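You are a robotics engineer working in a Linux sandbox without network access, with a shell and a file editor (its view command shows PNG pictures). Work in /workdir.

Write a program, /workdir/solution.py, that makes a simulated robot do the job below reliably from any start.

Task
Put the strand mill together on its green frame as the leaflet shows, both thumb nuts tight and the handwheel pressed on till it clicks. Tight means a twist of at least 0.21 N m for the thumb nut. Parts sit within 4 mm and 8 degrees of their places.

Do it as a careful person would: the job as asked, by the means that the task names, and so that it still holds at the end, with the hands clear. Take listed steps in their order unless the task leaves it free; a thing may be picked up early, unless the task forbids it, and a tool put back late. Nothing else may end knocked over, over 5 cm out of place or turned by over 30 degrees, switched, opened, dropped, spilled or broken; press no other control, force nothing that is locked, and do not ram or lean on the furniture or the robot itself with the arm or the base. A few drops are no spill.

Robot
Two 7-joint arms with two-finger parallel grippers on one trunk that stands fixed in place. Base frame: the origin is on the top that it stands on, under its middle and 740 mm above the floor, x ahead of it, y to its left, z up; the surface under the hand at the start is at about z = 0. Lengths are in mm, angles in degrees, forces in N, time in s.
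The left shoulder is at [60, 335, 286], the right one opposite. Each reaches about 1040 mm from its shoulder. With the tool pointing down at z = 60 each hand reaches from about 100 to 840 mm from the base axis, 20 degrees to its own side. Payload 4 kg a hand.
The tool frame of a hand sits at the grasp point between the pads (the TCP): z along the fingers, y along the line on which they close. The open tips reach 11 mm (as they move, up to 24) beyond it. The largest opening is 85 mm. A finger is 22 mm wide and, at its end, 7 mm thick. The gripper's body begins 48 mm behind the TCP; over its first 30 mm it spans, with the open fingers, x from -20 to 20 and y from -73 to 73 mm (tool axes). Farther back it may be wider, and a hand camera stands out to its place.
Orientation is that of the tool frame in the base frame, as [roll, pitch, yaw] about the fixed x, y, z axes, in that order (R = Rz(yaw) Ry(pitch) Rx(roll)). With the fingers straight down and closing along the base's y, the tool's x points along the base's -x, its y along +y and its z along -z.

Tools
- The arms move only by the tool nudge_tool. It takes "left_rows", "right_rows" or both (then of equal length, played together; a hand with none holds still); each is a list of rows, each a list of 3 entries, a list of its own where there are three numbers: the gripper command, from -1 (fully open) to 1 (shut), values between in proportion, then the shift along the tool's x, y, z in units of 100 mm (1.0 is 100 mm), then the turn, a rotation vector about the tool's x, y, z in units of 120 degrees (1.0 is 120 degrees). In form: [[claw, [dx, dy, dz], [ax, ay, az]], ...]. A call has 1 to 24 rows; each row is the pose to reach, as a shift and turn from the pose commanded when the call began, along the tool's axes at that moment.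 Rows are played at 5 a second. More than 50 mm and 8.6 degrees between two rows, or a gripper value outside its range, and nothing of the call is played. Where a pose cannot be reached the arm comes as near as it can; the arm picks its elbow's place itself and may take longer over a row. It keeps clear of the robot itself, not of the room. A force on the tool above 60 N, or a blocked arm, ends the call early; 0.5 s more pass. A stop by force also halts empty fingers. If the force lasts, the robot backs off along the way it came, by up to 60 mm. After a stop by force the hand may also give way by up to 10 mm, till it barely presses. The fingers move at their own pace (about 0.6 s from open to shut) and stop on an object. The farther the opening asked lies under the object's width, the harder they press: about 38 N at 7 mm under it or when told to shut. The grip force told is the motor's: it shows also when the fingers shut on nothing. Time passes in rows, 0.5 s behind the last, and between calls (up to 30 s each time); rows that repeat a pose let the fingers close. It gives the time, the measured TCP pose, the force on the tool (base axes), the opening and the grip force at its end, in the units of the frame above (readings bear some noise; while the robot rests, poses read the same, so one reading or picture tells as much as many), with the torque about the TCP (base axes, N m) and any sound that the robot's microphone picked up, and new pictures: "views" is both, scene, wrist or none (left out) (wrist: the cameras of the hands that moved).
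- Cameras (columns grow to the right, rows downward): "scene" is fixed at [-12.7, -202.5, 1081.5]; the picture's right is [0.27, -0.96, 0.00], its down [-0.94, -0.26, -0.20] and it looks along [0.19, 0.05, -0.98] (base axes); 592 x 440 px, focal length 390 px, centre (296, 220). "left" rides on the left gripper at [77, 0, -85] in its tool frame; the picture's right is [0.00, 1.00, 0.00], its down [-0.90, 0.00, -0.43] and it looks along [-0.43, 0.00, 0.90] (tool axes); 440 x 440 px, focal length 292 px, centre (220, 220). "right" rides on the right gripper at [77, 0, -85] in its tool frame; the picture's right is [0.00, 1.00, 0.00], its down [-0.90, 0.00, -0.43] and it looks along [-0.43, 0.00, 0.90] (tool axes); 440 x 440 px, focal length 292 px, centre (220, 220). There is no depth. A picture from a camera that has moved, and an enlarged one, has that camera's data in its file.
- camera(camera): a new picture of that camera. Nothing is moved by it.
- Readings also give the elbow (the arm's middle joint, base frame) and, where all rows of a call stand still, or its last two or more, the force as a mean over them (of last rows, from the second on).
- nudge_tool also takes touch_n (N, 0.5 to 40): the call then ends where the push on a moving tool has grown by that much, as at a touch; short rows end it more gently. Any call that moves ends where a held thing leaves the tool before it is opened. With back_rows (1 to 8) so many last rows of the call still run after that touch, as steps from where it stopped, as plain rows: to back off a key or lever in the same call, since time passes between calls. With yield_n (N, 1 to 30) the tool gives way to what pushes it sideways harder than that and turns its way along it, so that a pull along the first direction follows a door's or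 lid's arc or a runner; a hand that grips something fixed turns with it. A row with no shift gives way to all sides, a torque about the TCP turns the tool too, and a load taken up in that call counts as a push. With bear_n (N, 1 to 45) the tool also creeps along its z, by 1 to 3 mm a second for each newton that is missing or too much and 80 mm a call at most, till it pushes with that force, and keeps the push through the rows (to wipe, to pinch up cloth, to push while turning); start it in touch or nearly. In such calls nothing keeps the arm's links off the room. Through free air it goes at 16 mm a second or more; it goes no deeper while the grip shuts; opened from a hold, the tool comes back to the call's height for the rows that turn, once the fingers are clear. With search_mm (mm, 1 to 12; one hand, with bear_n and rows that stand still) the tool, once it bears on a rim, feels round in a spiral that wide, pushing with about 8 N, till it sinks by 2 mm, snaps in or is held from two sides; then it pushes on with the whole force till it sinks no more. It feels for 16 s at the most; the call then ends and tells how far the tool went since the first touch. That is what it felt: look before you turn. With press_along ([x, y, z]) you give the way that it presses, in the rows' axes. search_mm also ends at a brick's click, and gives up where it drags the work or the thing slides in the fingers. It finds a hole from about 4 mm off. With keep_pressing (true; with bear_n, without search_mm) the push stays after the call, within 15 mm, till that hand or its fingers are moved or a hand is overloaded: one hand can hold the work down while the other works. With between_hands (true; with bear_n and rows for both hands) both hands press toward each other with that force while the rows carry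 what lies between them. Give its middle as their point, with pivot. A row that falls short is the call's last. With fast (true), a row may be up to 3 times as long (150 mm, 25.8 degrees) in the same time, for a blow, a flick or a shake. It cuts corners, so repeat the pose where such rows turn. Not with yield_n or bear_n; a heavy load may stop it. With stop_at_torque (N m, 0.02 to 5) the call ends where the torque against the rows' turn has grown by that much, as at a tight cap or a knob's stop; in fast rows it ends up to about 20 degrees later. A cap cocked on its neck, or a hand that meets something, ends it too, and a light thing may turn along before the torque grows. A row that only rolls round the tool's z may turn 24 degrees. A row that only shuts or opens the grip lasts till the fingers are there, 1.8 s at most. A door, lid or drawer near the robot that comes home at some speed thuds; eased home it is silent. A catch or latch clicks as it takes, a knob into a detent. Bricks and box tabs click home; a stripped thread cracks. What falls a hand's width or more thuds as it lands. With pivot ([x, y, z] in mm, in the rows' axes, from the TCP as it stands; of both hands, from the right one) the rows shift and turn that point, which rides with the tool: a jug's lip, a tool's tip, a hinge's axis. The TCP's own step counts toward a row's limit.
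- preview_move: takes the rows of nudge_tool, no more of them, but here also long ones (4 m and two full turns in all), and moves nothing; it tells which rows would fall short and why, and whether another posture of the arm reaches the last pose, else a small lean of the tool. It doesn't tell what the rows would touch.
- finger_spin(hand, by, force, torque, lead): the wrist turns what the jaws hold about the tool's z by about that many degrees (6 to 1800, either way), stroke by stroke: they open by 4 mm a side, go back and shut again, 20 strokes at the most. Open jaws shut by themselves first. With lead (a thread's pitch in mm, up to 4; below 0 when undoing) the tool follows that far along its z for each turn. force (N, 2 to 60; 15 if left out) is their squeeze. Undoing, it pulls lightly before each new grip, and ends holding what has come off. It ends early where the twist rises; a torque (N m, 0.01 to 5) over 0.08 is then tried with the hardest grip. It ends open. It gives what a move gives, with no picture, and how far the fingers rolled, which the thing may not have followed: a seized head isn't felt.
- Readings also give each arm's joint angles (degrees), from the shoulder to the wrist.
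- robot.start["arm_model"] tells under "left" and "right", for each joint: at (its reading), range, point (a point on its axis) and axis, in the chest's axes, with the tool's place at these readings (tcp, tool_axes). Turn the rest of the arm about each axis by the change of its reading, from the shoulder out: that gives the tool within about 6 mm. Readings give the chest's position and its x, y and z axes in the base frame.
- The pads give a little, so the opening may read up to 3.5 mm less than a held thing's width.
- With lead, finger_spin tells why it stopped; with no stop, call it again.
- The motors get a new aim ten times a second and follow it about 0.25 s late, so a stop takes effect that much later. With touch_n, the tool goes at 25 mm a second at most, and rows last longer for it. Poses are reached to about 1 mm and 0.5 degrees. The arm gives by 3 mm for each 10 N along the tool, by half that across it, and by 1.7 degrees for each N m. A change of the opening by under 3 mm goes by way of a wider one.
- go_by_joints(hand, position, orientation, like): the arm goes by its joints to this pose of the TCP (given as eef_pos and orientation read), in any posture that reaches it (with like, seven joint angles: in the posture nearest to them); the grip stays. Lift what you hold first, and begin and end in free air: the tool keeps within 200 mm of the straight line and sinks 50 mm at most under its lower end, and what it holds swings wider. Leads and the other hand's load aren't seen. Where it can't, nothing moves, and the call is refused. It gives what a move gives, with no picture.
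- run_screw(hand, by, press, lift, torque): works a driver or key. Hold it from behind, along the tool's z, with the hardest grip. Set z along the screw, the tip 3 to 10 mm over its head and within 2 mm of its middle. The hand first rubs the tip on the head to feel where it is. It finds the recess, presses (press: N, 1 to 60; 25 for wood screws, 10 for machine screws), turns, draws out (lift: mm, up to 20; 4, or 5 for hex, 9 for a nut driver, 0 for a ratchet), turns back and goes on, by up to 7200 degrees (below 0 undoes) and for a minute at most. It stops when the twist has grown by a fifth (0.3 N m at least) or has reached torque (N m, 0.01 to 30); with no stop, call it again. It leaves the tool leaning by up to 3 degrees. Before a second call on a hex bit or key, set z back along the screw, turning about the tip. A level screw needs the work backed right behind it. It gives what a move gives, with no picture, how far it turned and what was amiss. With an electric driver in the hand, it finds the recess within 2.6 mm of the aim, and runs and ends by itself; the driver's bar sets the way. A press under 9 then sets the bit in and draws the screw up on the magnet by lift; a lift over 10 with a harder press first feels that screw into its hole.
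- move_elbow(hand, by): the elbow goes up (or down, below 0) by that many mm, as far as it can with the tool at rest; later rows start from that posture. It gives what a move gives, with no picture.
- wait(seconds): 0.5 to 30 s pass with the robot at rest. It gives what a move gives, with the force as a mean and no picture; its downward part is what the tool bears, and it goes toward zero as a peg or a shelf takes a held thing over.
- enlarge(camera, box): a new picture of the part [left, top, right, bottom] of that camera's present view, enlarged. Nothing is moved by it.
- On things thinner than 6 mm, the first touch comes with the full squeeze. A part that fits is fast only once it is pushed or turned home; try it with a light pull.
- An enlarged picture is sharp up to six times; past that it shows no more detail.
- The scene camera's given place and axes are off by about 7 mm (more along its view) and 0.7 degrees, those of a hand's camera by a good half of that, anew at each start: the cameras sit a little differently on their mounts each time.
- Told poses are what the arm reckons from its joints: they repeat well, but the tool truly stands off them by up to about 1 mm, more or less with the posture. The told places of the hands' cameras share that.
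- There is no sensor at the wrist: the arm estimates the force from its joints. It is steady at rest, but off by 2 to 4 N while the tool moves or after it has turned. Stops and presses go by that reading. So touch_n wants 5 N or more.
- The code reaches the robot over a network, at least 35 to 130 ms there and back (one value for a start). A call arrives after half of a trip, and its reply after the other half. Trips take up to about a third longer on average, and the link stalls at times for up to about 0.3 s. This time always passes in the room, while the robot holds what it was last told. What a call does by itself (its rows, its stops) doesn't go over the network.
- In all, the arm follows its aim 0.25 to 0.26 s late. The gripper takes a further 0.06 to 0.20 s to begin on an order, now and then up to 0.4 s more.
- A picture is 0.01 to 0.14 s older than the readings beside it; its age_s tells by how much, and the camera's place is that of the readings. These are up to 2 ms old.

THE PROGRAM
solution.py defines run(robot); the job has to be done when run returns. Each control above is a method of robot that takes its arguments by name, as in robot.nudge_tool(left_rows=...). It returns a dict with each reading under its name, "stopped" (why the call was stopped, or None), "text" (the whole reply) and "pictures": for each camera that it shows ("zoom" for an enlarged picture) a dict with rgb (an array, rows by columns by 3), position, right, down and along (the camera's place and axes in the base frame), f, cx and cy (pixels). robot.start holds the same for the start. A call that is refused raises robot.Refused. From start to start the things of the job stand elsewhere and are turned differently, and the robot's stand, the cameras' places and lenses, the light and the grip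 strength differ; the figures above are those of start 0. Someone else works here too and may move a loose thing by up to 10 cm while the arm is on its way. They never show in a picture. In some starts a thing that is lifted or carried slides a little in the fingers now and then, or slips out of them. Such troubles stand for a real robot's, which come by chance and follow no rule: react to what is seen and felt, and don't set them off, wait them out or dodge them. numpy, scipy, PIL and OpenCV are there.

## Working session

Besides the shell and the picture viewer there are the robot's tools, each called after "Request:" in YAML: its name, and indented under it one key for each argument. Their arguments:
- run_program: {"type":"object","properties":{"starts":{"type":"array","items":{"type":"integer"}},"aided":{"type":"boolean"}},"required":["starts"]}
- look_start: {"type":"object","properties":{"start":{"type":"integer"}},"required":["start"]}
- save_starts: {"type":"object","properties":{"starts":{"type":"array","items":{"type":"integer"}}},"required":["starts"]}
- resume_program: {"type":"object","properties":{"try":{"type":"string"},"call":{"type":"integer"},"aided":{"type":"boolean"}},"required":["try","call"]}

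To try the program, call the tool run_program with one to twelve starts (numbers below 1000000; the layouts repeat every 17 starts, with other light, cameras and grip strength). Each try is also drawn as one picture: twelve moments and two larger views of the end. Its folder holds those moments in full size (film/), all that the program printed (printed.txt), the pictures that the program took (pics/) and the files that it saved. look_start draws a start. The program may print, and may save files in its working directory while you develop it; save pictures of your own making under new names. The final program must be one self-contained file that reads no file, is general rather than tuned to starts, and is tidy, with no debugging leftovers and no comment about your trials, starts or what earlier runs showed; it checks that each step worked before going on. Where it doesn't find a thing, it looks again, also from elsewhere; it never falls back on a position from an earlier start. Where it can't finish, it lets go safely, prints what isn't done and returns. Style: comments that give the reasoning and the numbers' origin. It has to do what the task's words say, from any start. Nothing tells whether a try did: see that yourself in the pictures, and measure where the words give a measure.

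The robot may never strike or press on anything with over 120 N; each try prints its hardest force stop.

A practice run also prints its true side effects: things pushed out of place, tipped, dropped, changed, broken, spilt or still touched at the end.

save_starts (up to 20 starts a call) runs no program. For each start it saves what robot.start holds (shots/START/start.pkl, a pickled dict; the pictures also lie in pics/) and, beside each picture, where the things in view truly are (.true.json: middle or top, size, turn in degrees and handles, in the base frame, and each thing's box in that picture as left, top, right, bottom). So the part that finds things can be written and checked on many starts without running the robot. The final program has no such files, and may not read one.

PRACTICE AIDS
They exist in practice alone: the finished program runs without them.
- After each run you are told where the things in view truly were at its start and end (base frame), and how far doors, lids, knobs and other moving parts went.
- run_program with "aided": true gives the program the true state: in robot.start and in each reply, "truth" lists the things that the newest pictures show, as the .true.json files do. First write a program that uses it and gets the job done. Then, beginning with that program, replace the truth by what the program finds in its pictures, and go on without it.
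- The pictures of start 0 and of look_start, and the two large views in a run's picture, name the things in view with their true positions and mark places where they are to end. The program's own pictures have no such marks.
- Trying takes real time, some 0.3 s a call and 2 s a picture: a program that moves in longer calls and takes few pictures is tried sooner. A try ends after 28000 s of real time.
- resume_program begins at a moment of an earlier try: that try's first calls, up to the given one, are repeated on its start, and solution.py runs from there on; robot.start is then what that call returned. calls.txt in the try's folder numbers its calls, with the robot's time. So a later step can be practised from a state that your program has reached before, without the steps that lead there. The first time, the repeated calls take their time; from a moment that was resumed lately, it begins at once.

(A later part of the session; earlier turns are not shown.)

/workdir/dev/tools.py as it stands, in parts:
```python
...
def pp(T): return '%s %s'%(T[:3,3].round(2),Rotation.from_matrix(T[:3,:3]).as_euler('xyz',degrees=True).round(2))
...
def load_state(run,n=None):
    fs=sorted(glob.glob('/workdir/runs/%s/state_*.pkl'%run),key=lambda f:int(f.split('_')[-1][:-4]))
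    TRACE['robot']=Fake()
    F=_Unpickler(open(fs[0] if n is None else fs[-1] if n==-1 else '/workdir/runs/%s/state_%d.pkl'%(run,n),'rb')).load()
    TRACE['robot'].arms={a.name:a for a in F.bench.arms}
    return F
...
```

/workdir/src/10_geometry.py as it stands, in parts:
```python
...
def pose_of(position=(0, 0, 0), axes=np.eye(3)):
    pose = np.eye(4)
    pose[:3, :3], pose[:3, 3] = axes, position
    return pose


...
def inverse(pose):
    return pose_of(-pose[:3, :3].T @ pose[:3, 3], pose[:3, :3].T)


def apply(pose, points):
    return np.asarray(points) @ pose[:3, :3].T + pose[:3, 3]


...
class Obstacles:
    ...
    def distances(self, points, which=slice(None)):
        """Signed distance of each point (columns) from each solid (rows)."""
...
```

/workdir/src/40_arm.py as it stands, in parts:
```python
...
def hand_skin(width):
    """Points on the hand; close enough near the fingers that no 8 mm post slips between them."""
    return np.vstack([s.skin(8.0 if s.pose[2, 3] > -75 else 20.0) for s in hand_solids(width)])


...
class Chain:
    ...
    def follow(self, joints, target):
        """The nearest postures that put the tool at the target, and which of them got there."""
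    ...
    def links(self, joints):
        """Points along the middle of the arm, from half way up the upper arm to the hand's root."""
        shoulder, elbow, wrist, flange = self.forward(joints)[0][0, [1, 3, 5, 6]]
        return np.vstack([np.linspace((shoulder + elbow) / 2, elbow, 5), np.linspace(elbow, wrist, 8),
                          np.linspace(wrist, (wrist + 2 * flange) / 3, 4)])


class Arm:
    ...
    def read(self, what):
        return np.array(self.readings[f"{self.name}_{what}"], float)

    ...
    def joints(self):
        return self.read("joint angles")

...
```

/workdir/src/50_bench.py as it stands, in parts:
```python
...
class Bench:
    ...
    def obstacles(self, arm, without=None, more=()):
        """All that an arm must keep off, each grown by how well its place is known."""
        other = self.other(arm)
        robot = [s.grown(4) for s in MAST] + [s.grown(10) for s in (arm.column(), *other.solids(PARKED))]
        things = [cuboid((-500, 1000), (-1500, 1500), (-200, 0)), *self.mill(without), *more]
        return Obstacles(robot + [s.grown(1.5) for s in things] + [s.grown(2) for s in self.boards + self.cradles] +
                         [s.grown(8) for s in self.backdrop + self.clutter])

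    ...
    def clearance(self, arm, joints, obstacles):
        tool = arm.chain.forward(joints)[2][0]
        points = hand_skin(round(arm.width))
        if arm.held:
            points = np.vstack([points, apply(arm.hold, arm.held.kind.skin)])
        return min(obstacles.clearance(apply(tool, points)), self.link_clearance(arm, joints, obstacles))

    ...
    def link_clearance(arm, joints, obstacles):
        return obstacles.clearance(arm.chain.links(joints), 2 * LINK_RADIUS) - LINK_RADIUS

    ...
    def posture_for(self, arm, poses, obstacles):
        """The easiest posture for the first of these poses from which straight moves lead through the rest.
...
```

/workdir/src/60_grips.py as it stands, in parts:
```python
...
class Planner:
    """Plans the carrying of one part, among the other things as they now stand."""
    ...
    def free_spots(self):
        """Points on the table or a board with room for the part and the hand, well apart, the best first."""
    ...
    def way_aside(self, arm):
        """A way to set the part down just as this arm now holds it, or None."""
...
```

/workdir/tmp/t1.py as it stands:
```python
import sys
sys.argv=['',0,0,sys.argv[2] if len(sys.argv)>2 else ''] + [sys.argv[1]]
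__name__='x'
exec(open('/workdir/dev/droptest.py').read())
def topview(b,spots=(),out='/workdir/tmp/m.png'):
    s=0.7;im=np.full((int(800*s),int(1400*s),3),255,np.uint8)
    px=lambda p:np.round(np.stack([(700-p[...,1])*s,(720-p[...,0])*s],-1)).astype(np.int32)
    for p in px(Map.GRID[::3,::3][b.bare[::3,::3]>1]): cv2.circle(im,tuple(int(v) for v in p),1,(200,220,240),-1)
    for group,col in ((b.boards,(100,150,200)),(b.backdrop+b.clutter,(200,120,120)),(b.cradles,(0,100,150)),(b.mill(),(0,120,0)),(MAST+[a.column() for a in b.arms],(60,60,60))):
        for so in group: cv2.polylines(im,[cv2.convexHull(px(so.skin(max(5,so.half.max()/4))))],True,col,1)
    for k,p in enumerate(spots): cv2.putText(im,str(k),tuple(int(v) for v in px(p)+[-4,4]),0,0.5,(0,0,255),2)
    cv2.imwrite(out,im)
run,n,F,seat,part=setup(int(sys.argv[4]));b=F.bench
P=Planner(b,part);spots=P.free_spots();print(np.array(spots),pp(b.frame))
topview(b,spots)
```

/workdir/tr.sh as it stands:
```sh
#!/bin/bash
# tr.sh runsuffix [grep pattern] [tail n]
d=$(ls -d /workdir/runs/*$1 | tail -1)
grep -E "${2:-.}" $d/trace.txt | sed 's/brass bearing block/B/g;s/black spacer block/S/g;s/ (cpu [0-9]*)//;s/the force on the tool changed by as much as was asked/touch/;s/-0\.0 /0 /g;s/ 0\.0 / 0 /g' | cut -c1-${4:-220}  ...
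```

Request:
run_program:
  starts: [6,8,9,10,11,12,13,14,15,16,0,7]

```text
start 6: the program ran to its end; ended at 1007 s after 377 calls; force stops 0; side effects: none; picture: runs/025_start6/film.png
truly, at the start (base frame, mm): brass bearing block middle [416.0, 654.0, 8.0], turned 119.0 degrees; black spacer block middle [106.0, 519.0, 26.0], turned 57.0 degrees; brass bearing block middle [95.0, 600.0, 18.0], turned -50.0 degrees; brass bearing block middle [151.0, 303.0, 8.0], turned 126.0 degrees; black spacer block middle [202.0, 364.0, 23.0], turned -110.0 degrees; brass bearing block middle [172.0, 664.0, 18.0], turned -50.0 degrees; top plate middle [374.0, 335.0, 15.0], turned -96.0 degrees; silver grooved roller middle [145.0, 67.0, 32.0], turned 3.0 degrees; white grooved roller middle [212.0, 76.0, 32.0], turned -3.0 degrees; thumb nut middle [357.0, 522.0, 8.0], turned -42.0 degrees; thumb nut middle [453.0, 175.0, 8.0], turned -107.0 degrees; red handwheel middle [289.0, -13.0, 38.0], turned -180.0 degrees; roller board middle [220.0, 66.0, 17.0], turned -90.0 degrees; gold divider middle [327.0, -175.0, 22.0], turned -90.0 degrees; gold divider middle [291.0, -175.0, 22.0], turned -90.0 degrees; gold divider middle [255.0, -175.0, 22.0], turned -90.0 degrees
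truly, at the end (base frame, mm): brass bearing block middle [270.0, 380.0, 42.0], turned 90.0 degrees; black spacer block middle [106.0, 519.0, 26.0], turned 57.0 degrees; brass bearing block middle [61.0, 156.0, 8.0], turned 0.0 degrees; black spacer block middle [384.0, 97.0, 16.0], turned 0.0 degrees; brass bearing block middle [172.0, 664.0, 18.0], turned -50.0 degrees; top plate middle [374.0, 335.0, 15.0], turned -96.0 degrees; silver grooved roller middle [145.0, 67.0, 32.0], turned 3.0 degrees; white grooved roller middle [212.0, 76.0, 32.0], turned -3.0 degrees; thumb nut middle [453.0, 175.0, 8.0], turned -107.0 degrees; red handwheel middle [289.0, -13.0, 38.0], turned -180.0 degrees; roller board middle [220.0, 66.0, 17.0], turned -90.0 degrees; block board middle [178.0, 578.0, 5.0], turned -50.0 degrees; gold divider middle [219.0, -175.0, 22.0], turned -90.0 degrees; gold divider middle [255.0, -175.0, 22.0], turned -90.0 degrees; divider rack middle [273.0, -175.0, 9.0], turned -90.0 degrees; gold divider middle [291.0, -175.0, 22.0], turned -90.0 degrees
looking round: done
left lower bearing block: the brass bearing block is not seen where it lay
left lower bearing block: the brass bearing block no longer lies where it did
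left lower bearing block: done
right lower bearing block: the left arm has no clear way
right lower bearing block: the right arm has no clear way
right lower bearing block: the right arm has no clear way
right lower bearing block: the right arm has no clear way
right lower bearing block: the right arm has no clear way
right lower bearing block: the right arm has no clear way
right lower bearing block: the right arm has no clear way
right lower bearing block: the right arm has no clear way
right lower bearing block: the right arm has no clear way
right lower bearing block: the right arm has no clear way
hands clear: the right arm has no clear way
hands clear: the right arm has no clear way
hands clear: the right arm has no clear way
hands clear: the right arm has no clear way
hands clear: the right arm has no clear way
hands clear: the right arm has no clear way
hands clear: the right arm has no clear way
hands clear: the right arm has no clear way
hands clear: the right arm has no clear way
hands clear: the right arm has no clear way
NOT DONE: right lower bearing block, silver roller, left spacer block, right spacer block, white roller, left upper bearing block, right upper bearing block, top plate, left thumb nut, right thumb nut, handwheel

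start 8: the program ran to its end; ended at 1683 s after 628 calls; force stops 0; side effects: none; picture: runs/025_start8/film.png
truly, at the start (base frame, mm): brass bearing block middle [201.0, 38.0, 8.0], turned -14.0 degrees; black spacer block middle [161.0, -119.0, 16.0], turned -177.0 degrees; brass bearing block middle [304.0, 238.0, 18.0], turned -93.0 degrees; brass bearing block middle [208.0, 321.0, 8.0], turned 56.0 degrees; black spacer block middle [278.0, -88.0, 26.0], turned 152.0 degrees; brass bearing block middle [404.0, 233.0, 18.0], turned -93.0 degrees; top plate middle [397.0, -124.0, 15.0], turned -84.0 degrees; silver grooved roller middle [200.0, -343.0, 32.0], turned 4.0 degrees; white grooved roller middle [267.0, -334.0, 32.0], turned -3.0 degrees; thumb nut middle [525.0, -336.0, 8.0], turned 104.0 degrees; thumb nut middle [133.0, -191.0, 8.0], turned -168.0 degrees; red handwheel middle [344.0, -423.0, 38.0], turned -180.0 degrees; mill leaflet middle [603.0, -53.0, 133.0], turned -95.0 degrees; roller board middle [275.0, -344.0, 17.0], turned -90.0 degrees; block board middle [350.0, 166.0, 5.0], turned -93.0 degrees; window lid middle [465.0, -575.0, 17.0], turned -90.0 degrees
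truly, at the end (base frame, mm): brass bearing block middle [270.0, -20.0, 42.0], turned 90.0 degrees; black spacer block middle [270.0, -160.0, 64.0], turned -90.0 degrees; brass bearing block middle [270.0, -19.0, 87.0], turned -90.0 degrees; brass bearing block middle [270.0, -159.0, 42.0], turned 90.0 degrees; black spacer block middle [270.0, -20.0, 64.0], turned -90.0 degrees; brass bearing block middle [270.0, -160.0, 87.0], turned 90.0 degrees; top plate middle [270.0, -90.0, 109.0], turned -90.0 degrees; silver grooved roller middle [270.0, -98.0, 49.0], turned 0.0 degrees; white grooved roller middle [270.0, -89.0, 80.0], turned -180.0 degrees; thumb nut middle [294.0, -160.0, 109.0], turned 163.0 degrees; thumb nut middle [246.0, -20.0, 109.0], turned 143.0 degrees; red handwheel middle [270.0, -196.0, 49.0], turned -180.0 degrees; gold divider middle [219.0, -575.0, 22.0], turned -90.0 degrees; gold divider middle [255.0, -575.0, 22.0], turned -90.0 degrees; gold divider middle [291.0, -575.0, 22.0], turned -90.0 degrees; gold divider middle [327.0, -575.0, 22.0], turned -90.0 degrees
looking round: done
left lower bearing block: done
right lower bearing block: done
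silver roller: done
left spacer block: done
right spacer block: the black spacer block has shifted in the fingers
solution.py:256: UserWarning: Gimbal lock detected. Setting third angle to zero since it is not possible to uniquely determine all angles.
  print("%s %s%s (cpu %.0f)" % (what, " ".join(_short(v) for v in values), tag, time.process_time()), file=TRACE["file"], flush=True)
right spacer block: stopped in row 6 (right hand): the held thing left the tool; the commanded pose is now the measured one
right spacer block: done
white roller: done
left upper bearing block: done
right upper bearing block: done
top plate: done
left thumb nut: done
right thumb nut: done
handwheel: done
hands clear: done
The strand mill is together.

start 9: the program ran to its end; ended at 1549 s after 540 calls; force stops 0; side effects: none; picture: runs/025_start9/film.png
truly, at the start (base frame, mm): brass bearing block middle [139.0, -20.0, 8.0], turned 103.0 degrees; black spacer block middle [126.0, 183.0, 16.0], turned 135.0 degrees; brass bearing block middle [263.0, 270.0, 18.0], turned -98.0 degrees; brass bearing block middle [207.0, 357.0, 8.0], turned 129.0 degrees; black spacer block middle [310.0, -51.0, 26.0], turned -86.0 degrees; brass bearing block middle [362.0, 256.0, 18.0], turned -98.0 degrees; top plate middle [130.0, -149.0, 15.0], turned 74.0 degrees; silver grooved roller middle [230.0, -280.0, 32.0], turned 1.0 degrees; white grooved roller middle [298.0, -273.0, 32.0], turned -6.0 degrees; thumb nut middle [223.0, 94.0, 11.0], turned -1.0 degrees; thumb nut middle [446.0, -286.0, 8.0], turned -155.0 degrees; red handwheel middle [371.0, -366.0, 38.0], turned 178.0 degrees; mill leaflet middle [606.0, -72.0, 133.0], turned -86.0 degrees; block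 board middle [303.0, 193.0, 5.0], turned -98.0 degrees; roller board middle [305.0, -284.0, 17.0], turned -92.0 degrees
truly, at the end (base frame, mm): brass bearing block middle [270.0, 29.0, 42.0], turned -90.0 degrees; black spacer block middle [270.0, -111.0, 64.0], turned 90.0 degrees; brass bearing block middle [270.0, 30.0, 87.0], turned -89.0 degrees; brass bearing block middle [270.0, -111.0, 42.0], turned -90.0 degrees; black spacer block middle [270.0, 30.0, 64.0], turned -90.0 degrees; brass bearing block middle [270.0, -110.0, 87.0], turned -90.0 degrees; top plate middle [270.0, -41.0, 109.0], turned -90.0 degrees; silver grooved roller middle [270.0, -48.0, 49.0], turned 0.0 degrees; white grooved roller middle [270.0, -40.0, 80.0], turned 0.0 degrees; thumb nut middle [246.0, 30.0, 109.0], turned 163.0 degrees; thumb nut middle [294.0, -110.0, 109.0], turned 118.0 degrees; red handwheel middle [270.0, -146.0, 49.0], turned 1.0 degrees; gold divider middle [219.0, -525.0, 22.0], turned -90.0 degrees; gold divider middle [255.0, -525.0, 22.0], turned -90.0 degrees; gold divider middle [291.0, -525.0, 22.0], turned -90.0 degrees; gold divider middle [327.0, -525.0, 22.0], turned -90.0 degrees
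looking round: done
left lower bearing block: done
right lower bearing block: done
silver roller: done
left spacer block: done
right spacer block: done
white roller: done
left upper bearing block: done
right upper bearing block: done
top plate: done
left thumb nut: done
right thumb nut: done
handwheel: done
hands clear: done
The strand mill is together.

start 10: the program ran to its end; ended at 1143 s after 444 calls; force stops 0; side effects: none; picture: runs/025_start10/film.png
truly, at the start (base frame, mm): brass bearing block middle [137.0, 137.0, 8.0], turned 84.0 degrees; black spacer block middle [445.0, 469.0, 16.0], turned 77.0 degrees; brass bearing block middle [244.0, 401.0, 18.0], turned -88.0 degrees; brass bearing block middle [376.0, 233.0, 17.0], turned 130.0 degrees; black spacer block middle [217.0, 492.0, 16.0], turned -46.0 degrees; brass bearing block middle [344.0, 405.0, 18.0], turned -88.0 degrees; top plate middle [404.0, 63.0, 15.0], turned -94.0 degrees; silver grooved roller middle [137.0, -154.0, 32.0], turned 12.0 degrees; white grooved roller middle [202.0, -135.0, 32.0], turned 6.0 degrees; thumb nut middle [267.0, 218.0, 14.0], turned 0.0 degrees; thumb nut middle [392.0, -234.0, 8.0], turned -64.0 degrees; red handwheel middle [291.0, -211.0, 38.0], turned -171.0 degrees; mill leaflet middle [601.0, 188.0, 133.0], turned -93.0 degrees; roller board middle [211.0, -143.0, 17.0], turned -81.0 degrees; block board middle [296.0, 333.0, 5.0], turned -88.0 degrees
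truly, at the end (base frame, mm): brass bearing block middle [270.0, 40.0, 42.0], turned 90.0 degrees; black spacer block middle [270.0, 40.0, 65.0], turned 90.0 degrees; brass bearing block middle [270.0, 180.0, 87.0], turned -90.0 degrees; brass bearing block middle [270.0, 180.0, 42.0], turned -90.0 degrees; black spacer block middle [270.0, 181.0, 64.0], turned -90.0 degrees; brass bearing block middle [270.0, 40.0, 88.0], turned 90.0 degrees; top plate middle [270.0, 111.0, 109.0], turned -90.0 degrees; silver grooved roller middle [270.0, 101.0, 49.0], turned -175.0 degrees; white grooved roller middle [270.0, 110.0, 80.0], turned -2.0 degrees; thumb nut middle [267.0, 218.0, 14.0], turned 0.0 degrees; thumb nut middle [246.0, 180.0, 109.0], turned 113.0 degrees; red handwheel middle [291.0, -211.0, 38.0], turned -171.0 degrees; red gift box middle [305.0, -605.0, 26.0], turned -90.0 degrees; orange laddu middle [240.0, -764.0, 23.0], turned 90.0 degrees; orange laddu middle [313.0, -764.0, 23.0], turned -129.0 degrees; square steel tray middle [313.0, -837.0, 6.0], turned -90.0 degrees
looking round: done
left lower bearing block: done
right lower bearing block: done
silver roller: done
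left spacer block: done
right spacer block: done
white roller: done
left upper bearing block: done
right upper bearing block: done
top plate: done
left thumb nut: done
right thumb nut: no grip reaches the thumb nut
right thumb nut: no grip reaches the thumb nut
right thumb nut: no grip reaches the thumb nut
right thumb nut: no grip reaches the thumb nut
right thumb nut: no grip reaches the thumb nut
right thumb nut: no grip reaches the thumb nut
right thumb nut: no grip reaches the thumb nut
right thumb nut: no grip reaches the thumb nut
right thumb nut: no grip reaches the thumb nut
right thumb nut: no grip reaches the thumb nut
hands clear: done
NOT DONE: right thumb nut, handwheel

start 11: the program ran to its end; ended at 1432 s after 533 calls; force stops 0; side effects: none; picture: runs/025_start11/film.png
truly, at the start (base frame, mm): brass bearing block middle [134.0, 80.0, 8.0], turned 47.0 degrees; black spacer block middle [265.0, -26.0, 26.0], turned -178.0 degrees; brass bearing block middle [313.0, 289.0, 18.0], turned -104.0 degrees; brass bearing block middle [274.0, 175.0, 18.0], turned -164.0 degrees; black spacer block middle [364.0, 152.0, 26.0], turned -167.0 degrees; brass bearing block middle [410.0, 264.0, 18.0], turned -104.0 degrees; top plate middle [378.0, -30.0, 15.0], turned 87.0 degrees; silver grooved roller middle [282.0, -271.0, 32.0], turned 12.0 degrees; white grooved roller middle [347.0, -252.0, 32.0], turned 5.0 degrees; thumb nut middle [121.0, -32.0, 8.0], turned 89.0 degrees; thumb nut middle [216.0, -68.0, 18.0], turned 114.0 degrees; red handwheel middle [436.0, -329.0, 38.0], turned -171.0 degrees; mill leaflet middle [605.0, -94.0, 133.0], turned -86.0 degrees; block board middle [344.0, 209.0, 5.0], turned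 -104.0 degrees; roller board middle [356.0, -261.0, 17.0], turned -81.0 degrees
truly, at the end (base frame, mm): brass bearing block middle [270.0, -111.0, 42.0], turned 90.0 degrees; black spacer block middle [270.0, -110.0, 64.0], turned -90.0 degrees; brass bearing block middle [270.0, 31.0, 87.0], turned -90.0 degrees; brass bearing block middle [270.0, 30.0, 42.0], turned -90.0 degrees; black spacer block middle [270.0, 30.0, 64.0], turned 90.0 degrees; brass bearing block middle [271.0, -111.0, 87.0], turned -90.0 degrees; top plate middle [271.0, -39.0, 109.0], turned 90.0 degrees; silver grooved roller middle [270.0, -48.0, 49.0], turned 0.0 degrees; thumb nut middle [246.0, 30.0, 109.0], turned 145.0 degrees; thumb nut middle [294.0, -110.0, 109.0], turned -59.0 degrees; red handwheel middle [270.0, -146.0, 49.0], turned 0.0 degrees; gold divider middle [219.0, -525.0, 22.0], turned -90.0 degrees; gold divider middle [255.0, -525.0, 22.0], turned -90.0 degrees; gold divider middle [291.0, -525.0, 22.0], turned -90.0 degrees; gold divider middle [327.0, -525.0, 22.0], turned -90.0 degrees; red gift box middle [305.0, -755.0, 26.0], turned -90.0 degrees
looking round: done
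left lower bearing block: done
right lower bearing block: done
silver roller: done
left spacer block: done
right spacer block: done
white roller: done
left upper bearing block: done
right upper bearing block: done
top plate: done
left thumb nut: done
right thumb nut: done
handwheel: done
hands clear: done
The strand mill is together.

start 12: the program ran to its end; ended at 1391 s after 497 calls; force stops 0; side effects: none; picture: runs/025_start12/film.png
truly, at the start (base frame, mm): brass bearing block middle [175.0, 3.0, 8.0], turned 76.0 degrees; black spacer block middle [188.0, 83.0, 16.0], turned -155.0 degrees; brass bearing block middle [206.0, 338.0, 18.0], turned -91.0 degrees; brass bearing block middle [264.0, 209.0, 18.0], turned 110.0 degrees; black spacer block middle [412.0, 304.0, 16.0], turned 106.0 degrees; brass bearing block middle [306.0, 336.0, 18.0], turned -91.0 degrees; top plate middle [421.0, 62.0, 15.0], turned -87.0 degrees; silver grooved roller middle [222.0, -239.0, 32.0], turned 5.0 degrees; white grooved roller middle [289.0, -228.0, 32.0], turned -1.0 degrees; thumb nut middle [152.0, -61.0, 8.0], turned -96.0 degrees; thumb nut middle [366.0, -78.0, 8.0], turned 66.0 degrees; red handwheel middle [368.0, -314.0, 38.0], turned -178.0 degrees; roller board middle [297.0, -237.0, 17.0], turned -88.0 degrees; mill leaflet middle [609.0, 31.0, 133.0], turned -94.0 degrees; block board middle [255.0, 267.0, 5.0], turned -91.0 degrees
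truly, at the end (base frame, mm): brass bearing block middle [270.0, 80.0, 42.0], turned 90.0 degrees; black spacer block middle [270.0, 80.0, 64.0], turned -90.0 degrees; brass bearing block middle [270.0, -60.0, 87.0], turned -90.0 degrees; brass bearing block middle [270.0, -61.0, 42.0], turned 90.0 degrees; black spacer block middle [271.0, -61.0, 64.0], turned 90.0 degrees; brass bearing block middle [270.0, 80.0, 87.0], turned -90.0 degrees; top plate middle [271.0, 11.0, 109.0], turned -90.0 degrees; silver grooved roller middle [270.0, 3.0, 49.0], turned 0.0 degrees; white grooved roller middle [270.0, 11.0, 80.0], turned 0.0 degrees; thumb nut middle [246.0, 80.0, 109.0], turned 175.0 degrees; thumb nut middle [294.0, -60.0, 109.0], turned 5.0 degrees; red handwheel middle [270.0, -95.0, 49.0], turned 180.0 degrees; red gift box middle [305.0, -705.0, 26.0], turned -90.0 degrees; gold divider middle [219.0, -475.0, 22.0], turned -90.0 degrees; gold divider middle [255.0, -475.0, 22.0], turned -90.0 degrees; gold divider middle [291.0, -475.0, 22.0], turned -90.0 degrees
looking round: done
left lower bearing block: done
right lower bearing block: done
silver roller: done
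left spacer block: done
right spacer block: done
white roller: done
left upper bearing block: done
right upper bearing block: done
top plate: done
left thumb nut: done
right thumb nut: done
handwheel: done
hands clear: done
The strand mill is together.

start 13: the program ran to its end; ended at 2100 s after 781 calls; force stops 0; side effects: none; picture: runs/025_start13/film.png
truly, at the start (base frame, mm): brass bearing block middle [443.0, 270.0, 8.0], turned 125.0 degrees; black spacer block middle [105.0, -3.0, 16.0], turned -149.0 degrees; brass bearing block middle [207.0, 265.0, 18.0], turned -90.0 degrees; brass bearing block middle [305.0, 76.0, 9.0], turned 115.0 degrees; black spacer block middle [51.0, 151.0, 16.0], turned 15.0 degrees; brass bearing block middle [307.0, 265.0, 18.0], turned -90.0 degrees; top plate middle [375.0, -20.0, 15.0], turned -84.0 degrees; silver grooved roller middle [192.0, -298.0, 32.0], turned 6.0 degrees; white grooved roller middle [258.0, -286.0, 32.0], turned 0.0 degrees; thumb nut middle [414.0, -191.0, 8.0], turned -163.0 degrees; thumb nut middle [68.0, -187.0, 8.0], turned -57.0 degrees; red handwheel middle [339.0, -371.0, 38.0], turned -177.0 degrees; second light switch rocker middle [685.0, 237.0, 503.0], turned to 7.0 degrees (shut -7.0, open 7.0); mill leaflet middle [565.0, -8.0, 133.0], turned -86.0 degrees; light switch rocker middle [685.0, 264.0, 503.0], turned to 7.0 degrees (shut -7.0, open 7.0); block board middle [257.0, 195.0, 5.0], turned -90.0 degrees
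truly, at the end (base frame, mm): brass bearing block middle [220.0, 30.0, 42.0], turned 90.0 degrees; black spacer block middle [220.0, 31.0, 64.0], turned -90.0 degrees; brass bearing block middle [220.0, -109.0, 87.0], turned 90.0 degrees; brass bearing block middle [220.0, -110.0, 42.0], turned -90.0 degrees; black spacer block middle [220.0, -110.0, 64.0], turned 90.0 degrees; brass bearing block middle [220.0, 31.0, 87.0], turned -90.0 degrees; top plate middle [220.0, -39.0, 109.0], turned 90.0 degrees; silver grooved roller middle [220.0, -48.0, 49.0], turned 0.0 degrees; white grooved roller middle [220.0, -40.0, 80.0], turned 0.0 degrees; thumb nut middle [244.0, -110.0, 109.0], turned 28.0 degrees; thumb nut middle [196.0, 30.0, 109.0], turned -168.0 degrees; red handwheel middle [220.0, -146.0, 49.0], turned 0.0 degrees; gold divider middle [241.0, -525.0, 22.0], turned -90.0 degrees; gold divider middle [205.0, -525.0, 22.0], turned -90.0 degrees; gold divider middle [277.0, -525.0, 22.0], turned -90.0 degrees; gold divider middle [169.0, -525.0, 22.0], turned -90.0 degrees
truly, parts that move: second light switch rocker turns from -7 (shut) to 7 (open) degrees: 7 at the start, 7 to 7 on the way, 7 at the end; light switch rocker turns from -7 (shut) to 7 (open) degrees: 7 at the start, 7 to 7 on the way, 7 at the end
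looking round: done
left lower bearing block: done
solution.py:256: UserWarning: Gimbal lock detected. Setting third angle to zero since it is not possible to uniquely determine all angles.
  print("%s %s%s (cpu %.0f)" % (what, " ".join(_short(v) for v in values), tag, time.process_time()), file=TRACE["file"], flush=True)
right lower bearing block: done
silver roller: done
left spacer block: stopped (left hand): the held thing left the tool; the commanded pose is now the measured one
left spacer block: done
right spacer block: done
white roller: done
left upper bearing block: stopped (right hand): the held thing left the tool; the commanded pose is now the measured one
left upper bearing block: done
right upper bearing block: stopped in row 4 (right hand): the held thing left the tool; the commanded pose is now the measured one
right upper bearing block: done
top plate: done
left thumb nut: done
right thumb nut: done
handwheel: done
hands clear: done
The strand mill is together.

start 14: the program ran to its end; ended at 1292 s after 459 calls; force stops 0; side effects: none; picture: runs/025_start14/film.png
truly, at the start (base frame, mm): brass bearing block middle [262.0, 145.0, 18.0], turned 119.0 degrees; black spacer block middle [37.0, 144.0, 16.0], turned -12.0 degrees; brass bearing block middle [281.0, 453.0, 18.0], turned -106.0 degrees; brass bearing block middle [114.0, 67.0, 8.0], turned 74.0 degrees; black spacer block middle [251.0, 293.0, 26.0], turned -172.0 degrees; brass bearing block middle [377.0, 426.0, 18.0], turned -106.0 degrees; top plate middle [384.0, 20.0, 15.0], turned -97.0 degrees; silver grooved roller middle [146.0, -158.0, 32.0], turned 4.0 degrees; white grooved roller middle [212.0, -148.0, 32.0], turned -3.0 degrees;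 thumb nut middle [437.0, 163.0, 8.0], turned -169.0 degrees; thumb nut middle [148.0, 118.0, 8.0], turned -176.0 degrees; red handwheel middle [289.0, -237.0, 38.0], turned -179.0 degrees; block board middle [310.0, 372.0, 5.0], turned -106.0 degrees; mill leaflet middle [608.0, -1.0, 133.0], turned -92.0 degrees; roller board middle [221.0, -158.0, 17.0], turned -89.0 degrees
truly, at the end (base frame, mm): black spacer block middle [270.0, 39.0, 64.0], turned 90.0 degrees; brass bearing block middle [270.0, 40.0, 87.0], turned -90.0 degrees; brass bearing block middle [270.0, 40.0, 42.0], turned 90.0 degrees; top plate middle [270.0, 111.0, 109.0], turned 90.0 degrees; white grooved roller middle [270.0, 109.0, 80.0], turned 180.0 degrees; thumb nut middle [294.0, 40.0, 109.0], turned -75.0 degrees; thumb nut middle [246.0, 180.0, 109.0], turned 128.0 degrees; red handwheel middle [270.0, 5.0, 49.0], turned 2.0 degrees; red gift box middle [305.0, -605.0, 26.0], turned -90.0 degrees; orange laddu middle [240.0, -764.0, 23.0], turned 90.0 degrees; orange laddu middle [313.0, -764.0, 23.0], turned -129.0 degrees; square steel tray middle [313.0, -837.0, 6.0], turned -90.0 degrees; gold divider middle [219.0, -375.0, 22.0], turned -90.0 degrees; gold divider middle [255.0, -375.0, 22.0], turned -90.0 degrees; gold divider middle [291.0, -375.0, 22.0], turned -90.0 degrees; gold divider middle [327.0, -375.0, 22.0], turned -90.0 degrees
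looking round: done
left lower bearing block: done
right lower bearing block: done
silver roller: done
left spacer block: done
right spacer block: done
white roller: done
left upper bearing block: done
right upper bearing block: done
top plate: done
left thumb nut: done
right thumb nut: done
handwheel: done
hands clear: done
The strand mill is together.

start 15: the program ran to its end; ended at 1597 s after 588 calls; force stops 0; side effects: none; picture: runs/025_start15/film.png
truly, at the start (base frame, mm): brass bearing block middle [96.0, 50.0, 8.0], turned 157.0 degrees; black spacer block middle [107.0, -46.0, 16.0], turned 143.0 degrees; brass bearing block middle [227.0, 333.0, 18.0], turned -82.0 degrees; brass bearing block middle [65.0, 141.0, 8.0], turned 2.0 degrees; black spacer block middle [437.0, 151.0, 16.0], turned 31.0 degrees; brass bearing block middle [326.0, 348.0, 18.0], turned -82.0 degrees; top plate middle [399.0, -5.0, 15.0], turned -73.0 degrees; silver grooved roller middle [258.0, -224.0, 32.0], turned -6.0 degrees; white grooved roller middle [326.0, -225.0, 32.0], turned -12.0 degrees; thumb nut middle [96.0, -155.0, 8.0], turned -142.0 degrees; thumb nut middle [283.0, 9.0, 18.0], turned 82.0 degrees; red handwheel middle [387.0, -326.0, 38.0], turned 171.0 degrees; roller board middle [332.0, -237.0, 17.0], turned -99.0 degrees; mill leaflet middle [609.0, -54.0, 133.0], turned -95.0 degrees; block board middle [286.0, 271.0, 5.0], turned -82.0 degrees; gold divider middle [327.0, -475.0, 22.0], turned -90.0 degrees
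truly, at the end (base frame, mm): brass bearing block middle [270.0, 80.0, 42.0], turned 90.0 degrees; black spacer block middle [270.0, -60.0, 64.0], turned 90.0 degrees; brass bearing block middle [270.0, -60.0, 42.0], turned 90.0 degrees; black spacer block middle [270.0, 80.0, 64.0], turned -90.0 degrees; brass bearing block middle [270.0, -60.0, 87.0], turned -90.0 degrees; top plate middle [271.0, 10.0, 109.0], turned -90.0 degrees; silver grooved roller middle [270.0, 2.0, 49.0], turned 180.0 degrees; white grooved roller middle [270.0, 10.0, 80.0], turned 0.0 degrees; thumb nut middle [294.0, -60.0, 109.0], turned -139.0 degrees; thumb nut middle [246.0, 80.0, 109.0], turned 92.0 degrees; red handwheel middle [270.0, -96.0, 49.0], turned 180.0 degrees; red gift box middle [305.0, -705.0, 26.0], turned -90.0 degrees; gold divider middle [219.0, -475.0, 22.0], turned -90.0 degrees; gold divider middle [255.0, -475.0, 22.0], turned -90.0 degrees; gold divider middle [291.0, -475.0, 22.0], turned -90.0 degrees; gold divider middle [327.0, -475.0, 22.0], turned -90.0 degrees
looking round: done
left lower bearing block: done
right lower bearing block: done
silver roller: done
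left spacer block: done
right spacer block: the black spacer block has slid too far in the fingers
right spacer block: done
white roller: done
left upper bearing block: done
right upper bearing block: done
top plate: done
left thumb nut: done
right thumb nut: done
handwheel: done
hands clear: done
The strand mill is together.

start 16: the program ran to its end; ended at 1623 s after 570 calls; force stops 0; side effects: none; picture: runs/025_start16/film.png
truly, at the start (base frame, mm): brass bearing block middle [18.0, 115.0, 8.0], turned 20.0 degrees; black spacer block middle [260.0, 17.0, 26.0], turned -159.0 degrees; brass bearing block middle [233.0, 336.0, 18.0], turned -84.0 degrees; brass bearing block middle [121.0, 61.0, 8.0], turned 65.0 degrees; black spacer block middle [378.0, 125.0, 16.0], turned 82.0 degrees; brass bearing block middle [333.0, 347.0, 18.0], turned -84.0 degrees; top plate middle [388.0, 2.0, 15.0], turned -93.0 degrees; silver grooved roller middle [255.0, -221.0, 32.0], turned 1.0 degrees; white grooved roller middle [323.0, -214.0, 32.0], turned -5.0 degrees; thumb nut middle [426.0, 173.0, 8.0], turned -73.0 degrees; thumb nut middle [42.0, -94.0, 8.0], turned -66.0 degrees; red handwheel middle [396.0, -305.0, 38.0], turned 178.0 degrees; mill leaflet middle [563.0, 20.0, 133.0], turned -89.0 degrees; block board middle [291.0, 272.0, 5.0], turned -84.0 degrees; roller board middle [330.0, -224.0, 17.0], turned -92.0 degrees
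truly, at the end (base frame, mm): brass bearing block middle [270.0, 80.0, 42.0], turned 90.0 degrees; black spacer block middle [270.0, -60.0, 64.0], turned 90.0 degrees; brass bearing block middle [270.0, 80.0, 87.0], turned -90.0 degrees; brass bearing block middle [270.0, -60.0, 42.0], turned -90.0 degrees; black spacer block middle [270.0, 80.0, 64.0], turned 90.0 degrees; brass bearing block middle [270.0, -60.0, 87.0], turned -90.0 degrees; top plate middle [271.0, 11.0, 109.0], turned 90.0 degrees; silver grooved roller middle [270.0, 3.0, 49.0], turned -180.0 degrees; white grooved roller middle [270.0, 10.0, 80.0], turned 0.0 degrees; thumb nut middle [246.0, 80.0, 109.0], turned -78.0 degrees; thumb nut middle [294.0, -60.0, 109.0], turned 178.0 degrees; red handwheel middle [271.0, -95.0, 49.0], turned -180.0 degrees; red gift box middle [305.0, -705.0, 26.0], turned -90.0 degrees; gold divider middle [219.0, -475.0, 22.0], turned -90.0 degrees; gold divider middle [255.0, -475.0, 22.0], turned -90.0 degrees; gold divider middle [291.0, -475.0, 22.0], turned -90.0 degrees
looking round: done
left lower bearing block: stopped (right hand): the held thing left the tool; the commanded pose is now the measured one
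left lower bearing block: done
right lower bearing block: stopped in row 3 (right hand): the held thing left the tool; the commanded pose is now the measured one
right lower bearing block: the brass bearing block is not seen where it lay
right lower bearing block: the brass bearing block no longer lies where it did
right lower bearing block: done
silver roller: done
left spacer block: done
right spacer block: done
white roller: done
left upper bearing block: done
right upper bearing block: done
top plate: done
left thumb nut: done
right thumb nut: done
handwheel: done
hands clear: done
The strand mill is together.

start 0: the program ran to its end; ended at 1517 s after 557 calls; force stops 0; side effects: none; picture: runs/025_start0/film.png
truly, at the start (base frame, mm): brass bearing block middle [46.0, -202.0, 8.0], turned 177.0 degrees; black spacer block middle [195.0, 176.0, 26.0], turned -56.0 degrees; brass bearing block middle [239.0, 246.0, 18.0], turned -90.0 degrees; brass bearing block middle [364.0, 187.0, 18.0], turned -52.0 degrees; black spacer block middle [154.0, -3.0, 16.0], turned -136.0 degrees; brass bearing block middle [339.0, 247.0, 18.0], turned -90.0 degrees; top plate middle [400.0, -76.0, 15.0], turned -91.0 degrees; silver grooved roller middle [224.0, -351.0, 32.0], turned 4.0 degrees; white grooved roller middle [291.0, -341.0, 32.0], turned -3.0 degrees; thumb nut middle [321.0, -145.0, 18.0], turned 176.0 degrees; thumb nut middle [411.0, -206.0, 8.0], turned 73.0 degrees; red handwheel middle [368.0, -429.0, 38.0], turned -179.0 degrees; mill leaflet middle [581.0, -108.0, 133.0], turned -81.0 degrees; block board middle [289.0, 176.0, 5.0], turned -90.0 degrees; roller board middle [299.0, -351.0, 17.0], turned -89.0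 degrees
truly, at the end (base frame, mm): brass bearing block middle [270.0, -159.0, 42.0], turned 90.0 degrees; black spacer block middle [270.0, -160.0, 64.0], turned 90.0 degrees; brass bearing block middle [270.0, -19.0, 87.0], turned -90.0 degrees; brass bearing block middle [270.0, -20.0, 42.0], turned -90.0 degrees; black spacer block middle [270.0, -20.0, 64.0], turned 90.0 degrees; brass bearing block middle [270.0, -160.0, 87.0], turned 90.0 degrees; top plate middle [270.0, -89.0, 109.0], turned 90.0 degrees; silver grooved roller middle [270.0, -97.0, 49.0], turned 0.0 degrees; white grooved roller middle [270.0, -90.0, 80.0], turned 0.0 degrees; thumb nut middle [246.0, -20.0, 109.0], turned -128.0 degrees; thumb nut middle [294.0, -160.0, 109.0], turned 86.0 degrees; red handwheel middle [270.0, -195.0, 49.0], turned 0.0 degrees; gold divider middle [219.0, -575.0, 22.0], turned -90.0 degrees; gold divider middle [255.0, -575.0, 22.0], turned -90.0 degrees; gold divider middle [291.0, -575.0, 22.0], turned -90.0 degrees; gold divider middle [327.0, -575.0, 22.0], turned -90.0 degrees
looking round: done
left lower bearing block: done
right lower bearing block: the brass bearing block has slipped out of the fingers
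looking from elsewhere: the left arm has no clear way
right lower bearing block: done
silver roller: done
left spacer block: done
right spacer block: done
white roller: done
left upper bearing block: done
right upper bearing block: done
top plate: done
left thumb nut: done
right thumb nut: done
handwheel: done
hands clear: done
The strand mill is together.

start 7: the program ran to its end; ended at 1522 s after 530 calls; force stops 0; side effects: none; picture: runs/025_start7/film.png
truly, at the start (base frame, mm): brass bearing block middle [149.0, 122.0, 8.0], turned -66.0 degrees; black spacer block middle [376.0, 69.0, 26.0], turned 94.0 degrees; brass bearing block middle [280.0, 209.0, 18.0], turned -82.0 degrees; brass bearing block middle [194.0, -124.0, 14.0], turned 96.0 degrees; black spacer block middle [462.0, 332.0, 16.0], turned -106.0 degrees; brass bearing block middle [380.0, 223.0, 18.0], turned -82.0 degrees; top plate middle [429.0, -70.0, 15.0], turned -84.0 degrees; silver grooved roller middle [212.0, -338.0, 32.0], turned 12.0 degrees; white grooved roller middle [277.0, -319.0, 32.0], turned 5.0 degrees; thumb nut middle [290.0, -71.0, 18.0], turned -137.0 degrees; thumb nut middle [450.0, -235.0, 8.0], turned 134.0 degrees; red handwheel middle [365.0, -396.0, 38.0], turned -172.0 degrees; block board middle [339.0, 147.0, 5.0], turned -82.0 degrees; mill leaflet middle [624.0, -70.0, 133.0], turned -87.0 degrees; roller board middle [286.0, -327.0, 17.0], turned -82.0 degrees; window lid middle [465.0, -575.0, 17.0], turned -90.0 degrees
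truly, at the end (base frame, mm): brass bearing block middle [270.0, -160.0, 42.0], turned -90.0 degrees; black spacer block middle [270.0, -20.0, 64.0], turned -90.0 degrees; brass bearing block middle [270.0, -19.0, 87.0], turned -90.0 degrees; brass bearing block middle [270.0, -20.0, 42.0], turned -90.0 degrees; black spacer block middle [270.0, -160.0, 64.0], turned -90.0 degrees; brass bearing block middle [270.0, -160.0, 87.0], turned 90.0 degrees; top plate middle [270.0, -89.0, 109.0], turned 90.0 degrees; silver grooved roller middle [270.0, -98.0, 49.0], turned 180.0 degrees; white grooved roller middle [270.0, -90.0, 80.0], turned -180.0 degrees; thumb nut middle [246.0, -20.0, 109.0], turned 121.0 degrees; thumb nut middle [294.0, -160.0, 109.0], turned 38.0 degrees; red handwheel middle [270.0, -196.0, 49.0], turned 175.0 degrees; gold divider middle [219.0, -575.0, 22.0], turned -90.0 degrees; gold divider middle [255.0, -575.0, 22.0], turned -90.0 degrees; gold divider middle [291.0, -575.0, 22.0], turned -90.0 degrees; gold divider middle [327.0, -575.0, 22.0], turned -90.0 degrees
looking round: done
left lower bearing block: done
right lower bearing block: stopped in row 1 (right hand): the held thing left the tool; the commanded pose is now the measured one
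right lower bearing block: done
silver roller: done
left spacer block: done
right spacer block: done
white roller: done
left upper bearing block: done
right upper bearing block: done
top plate: done
left thumb nut: done
right thumb nut: done
handwheel: done
hands clear: done
The strand mill is together.
```

```bash
cd /workdir; ./tr.sh 025_start6 'STEP|TROUBLE|plan|inspected|^frame|leaflet|board|clutter|mount|set down|^try|gone' 100 170 | head -48; grep -c ^search runs/025_start6/trace.txt
```

```text
try 0
frame <264.0 309.0 0 | 0 0.0 0.0> 0.69
leaflet <516.0 300.0 0 | 0 0.0 4.0> 1.59
mount right <3.2 -2.7 -8.1 | -0.2 0 0.3> <270.3 309.0 0 | -0.2 -0.1 -0.3> [0.88 0.85 0.87 0.85 0.86 0.80]
mount left <-1.5 -5.2 -5.1 | 0 0.3 -0.0> <270.1 309.9 -0.2 | 0 0 0.1> [0.79 0.78 0.92 0.91 0.91 0.80 0.69]
board <177.0 576.0 0 | 0 0.0 40.5> 1.47
board <219.0 69.0 0 | 0 0.0 0.0> 1.93
clutter [303.00 -418.50] [183.00 210.00] False
clutter [312.00 -640.50] [219.00 216.00] True
clutter [213.00 -178.50] [183.00 6.00] False
clutter [235.50 -721.50] [33.94 33.94] False
clutter [237.00 -648.00] [33.94 25.46] False
clutter [237.00 -568.50] [27.00 24.00] False
clutter [250.50 -184.50] [171.00 3.00] False
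clutter [312.00 -570.00] [29.70 29.70] False
clutter [468.00 -175.50] [189.00 192.00] False
clutter [586.50 -558.00] [213.00 498.00] True
STEP left lower bearing block 83 218.30
try 83
inspected <202.0 364.2 22.4 | 4.7 -11.3 -20.9> -1.14
plan S right <4.7 0 17.4 | 180.0 15.0 0.0> 18.00 36.00 5.87 15.00 <384.0 96.0 15.5 | 0 0.0 90.0>
set down <383.8 100.1 32.8 | 180.0 15.3 90.0> <383.7 100.2 33.3 | -180.0 15.1 90.0> [-0.40 -0.60 3.90]
inspected <150.8 302.6 7.5 | 0 0 36.3> -1.61
plan B right <17.7 0 18.9 | 180.0 5.0 0.0> 18.00 36.00 5.00 5.00 <60.0 156.0 7.5 | 0 0.0 -150.0>
TROUBLE the B is not seen where it lay
try 133
gone B <151.5 302.2 6.6 | 0 -0.1 36.2> #27
TROUBLE the B no longer lies where it did
try 139
inspected <415.9 654.0 7.5 | 0 0.0 -151.4> -1.05
plan B left <-1.7 0 18.9 | 180.0 5.0 180.0> 18.00 36.00 5.00 5.00 <270.3 379.4 41.5 | 0 0.0 179.9>
STEP right lower bearing block 212 540.90
try 212
inspected <95.1 600.2 17.5 | 180.0 0 -140.3> 9.01
plan B left <0.0 12.4 -14.8 | 0 40.0 -90.0> 66.00 84.00 40.00 50.00 <60.0 156.0 9.0 | 90.0 0 90.0>
TROUBLE the left arm has no clear way
try 272
set down <47.1 154.8 22.2 | -179.8 -43.2 -0.2> <47.1 155.6 21.1 | -179.7 -43.1 -0.4> [0.50 0.80 0.00]
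inspected <60.8 154.8 7.5 | -180.0 0 -89.9> -0.83
plan B right <0.0 -12.4 -14.8 | 0 40.0 90.0> 66.00 84.00 40.00 50.00 <60.0 156.0 9.0 | -90.0 0 -90.0>
TROUBLE the right arm has no clear way
try 355
TROUBLE the right arm has no clear way
try 356
TROUBLE the right arm has no clear way
try 357
TROUBLE the right arm has no clear way
try 358
38
```

View /workdir/runs/025_start6/film.png

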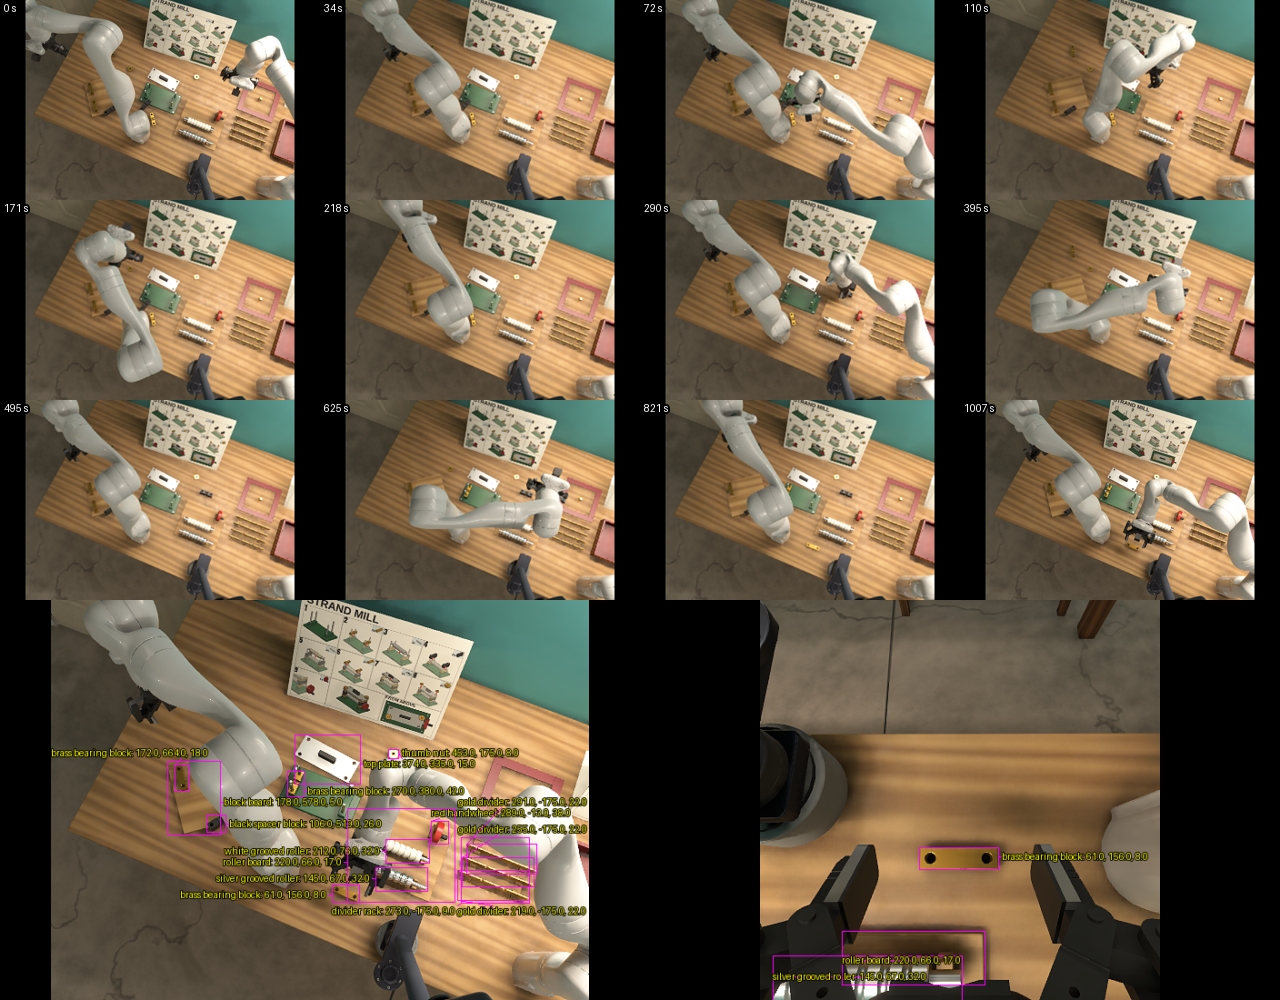

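```bash
cd /workdir && cat > tmp/t3.py <<'E'
exec(open('/workdir/dev/tools.py').read())
F=load_state('025_start6',355);b=F.bench;arm=b.arms[1];ob=b.obstacles(arm)
print(arm.joints,pp(arm.pose),arm.width,b.clearance(arm,arm.joints,ob),b.link_clearance(arm,arm.joints,ob),ob.distances(apply(arm.pose,hand_skin(84))).min(1).argmin(),ob.distances(arm.chain.links(arm.joints)).min(1).argmin())
t=time.time()
for first in (Z,X,-X,Y,-Y):
    q,there=arm.chain.follow(arm.joints[None],pose_of(70*(first+Z/2))@arm.pose)
    print(first,there,q[0],np.array([b.clearance(arm,j,ob) for j in np.linspace(arm.joints,q[0],6)]))
print((time.time()-t)/30,len(hand_skin(84)))
E
python3 tmp/t3.py; sed -n 335,356p runs/025_start6/calls.txt | tr '\n' ';'
```

```text
[ 64.5  46.2  -2.9  87.8 -36.9  68.9 133.9] [ 73.2 154.7 122.7] [-179.8  -40.   179.9] 66.0 30.0 50.0 5 4
[0. 0. 1.] [ True] [ 64.92  37.59  -2.24  82.01 -35.35  80.68 125.38] [30. 30. 30. 30. 30. 30.]
[1. 0. 0.] [ True] [ 59.14  46.43  -0.99  78.86 -33.64  79.57 133.73] [30. 30. 30. 30. 30. 30.]
[-1. -0. -0.] [ True] [ 70.73  40.66  -4.5   91.71 -39.17  66.15 127.79] [30. 30. 30. 30. 30. 30.]
[0. 1. 0.] [ True] [ 67.87  50.4   -2.18  70.23 -36.13  78.4  124.07] [ 30.    30.    16.01   2.56 -10.09 -21.81]
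[-0. -1. -0.] [ True] [ 60.85  36.73  -2.91 100.09 -36.24  68.25 137.89] [30.   30.   30.   30.   20.58  6.75]
0.002369483311971029 1504
335 869.4 s go_by_joints;336 869.5 s camera;337 875.4 s go_by_joints;338 875.5 s camera;339 875.7 s enlarge;340 880.6 s go_by_joints;341 884.0 s go_by_joints;342 884.1 s enlarge;343 888.5 s nudge_tool;344 893.4 s go_by_joints;345 898.1 s go_by_joints;346 899.2 s go_by_joints;347 900.0 s nudge_tool;348 900.1 s enlarge;349 901.6 s nudge_tool;350 901.6 s enlarge;351 904.7 s nudge_tool;352 906.4 s nudge_tool;353 908.0 s nudge_tool;354 909.3 s nudge_tool;355 909.4 s enlarge;356 914.2 s nudge_tool;
```

```bash
cd /workdir && python3 - <<'E'
s=open('tmp/t1.py').read()
open('dev/tools.py','a').write(s[s.index('def topview'):s.index('run,n,F')])
E
cat > tmp/t3.py <<'E'
exec(open('/workdir/dev/tools.py').read())
F=load_state('025_start6',355);b=F.bench;arm=b.arms[1];ob=b.obstacles(arm)
P=Planner(b,arm.held);sp=P.free_spots();print(np.array(sp));topview(b,sp)
way=P.way_aside(arm);tools=[s@inverse(arm.hold) for s in way];print(pp(tools[0]));q=b.posture_for(arm,tools,ob);print(q,b.clearance(arm,q[1],ob))
E
python3 tmp/t3.py; ./tr.sh 025_start10 'inspected' 2
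```

```text
[[  60.  156.    0.]
 [ 276.  108.   10.]
 [ 432.   24.    0.]
 [  84. -156.    0.]
 [ 288.  480.    0.]
 [ 216.  540.   10.]
 [ 336.  612.    0.]
 [ 396.  468.    0.]]
[ 47.51 162.79 122.07] [-179.81   49.45  150.18]
(np.float64(2.8750871731826293), array([124.67,  66.56,  39.22,  57.82,   2.7 ,  95.07,  53.96])) 1.25108089196884
inspected <266.2 210.1 13.7 | -90.0 0 179.9> 1.69
inspected <266.3 210.4 13.7 | -90.0 0 179.9> 1.97
```

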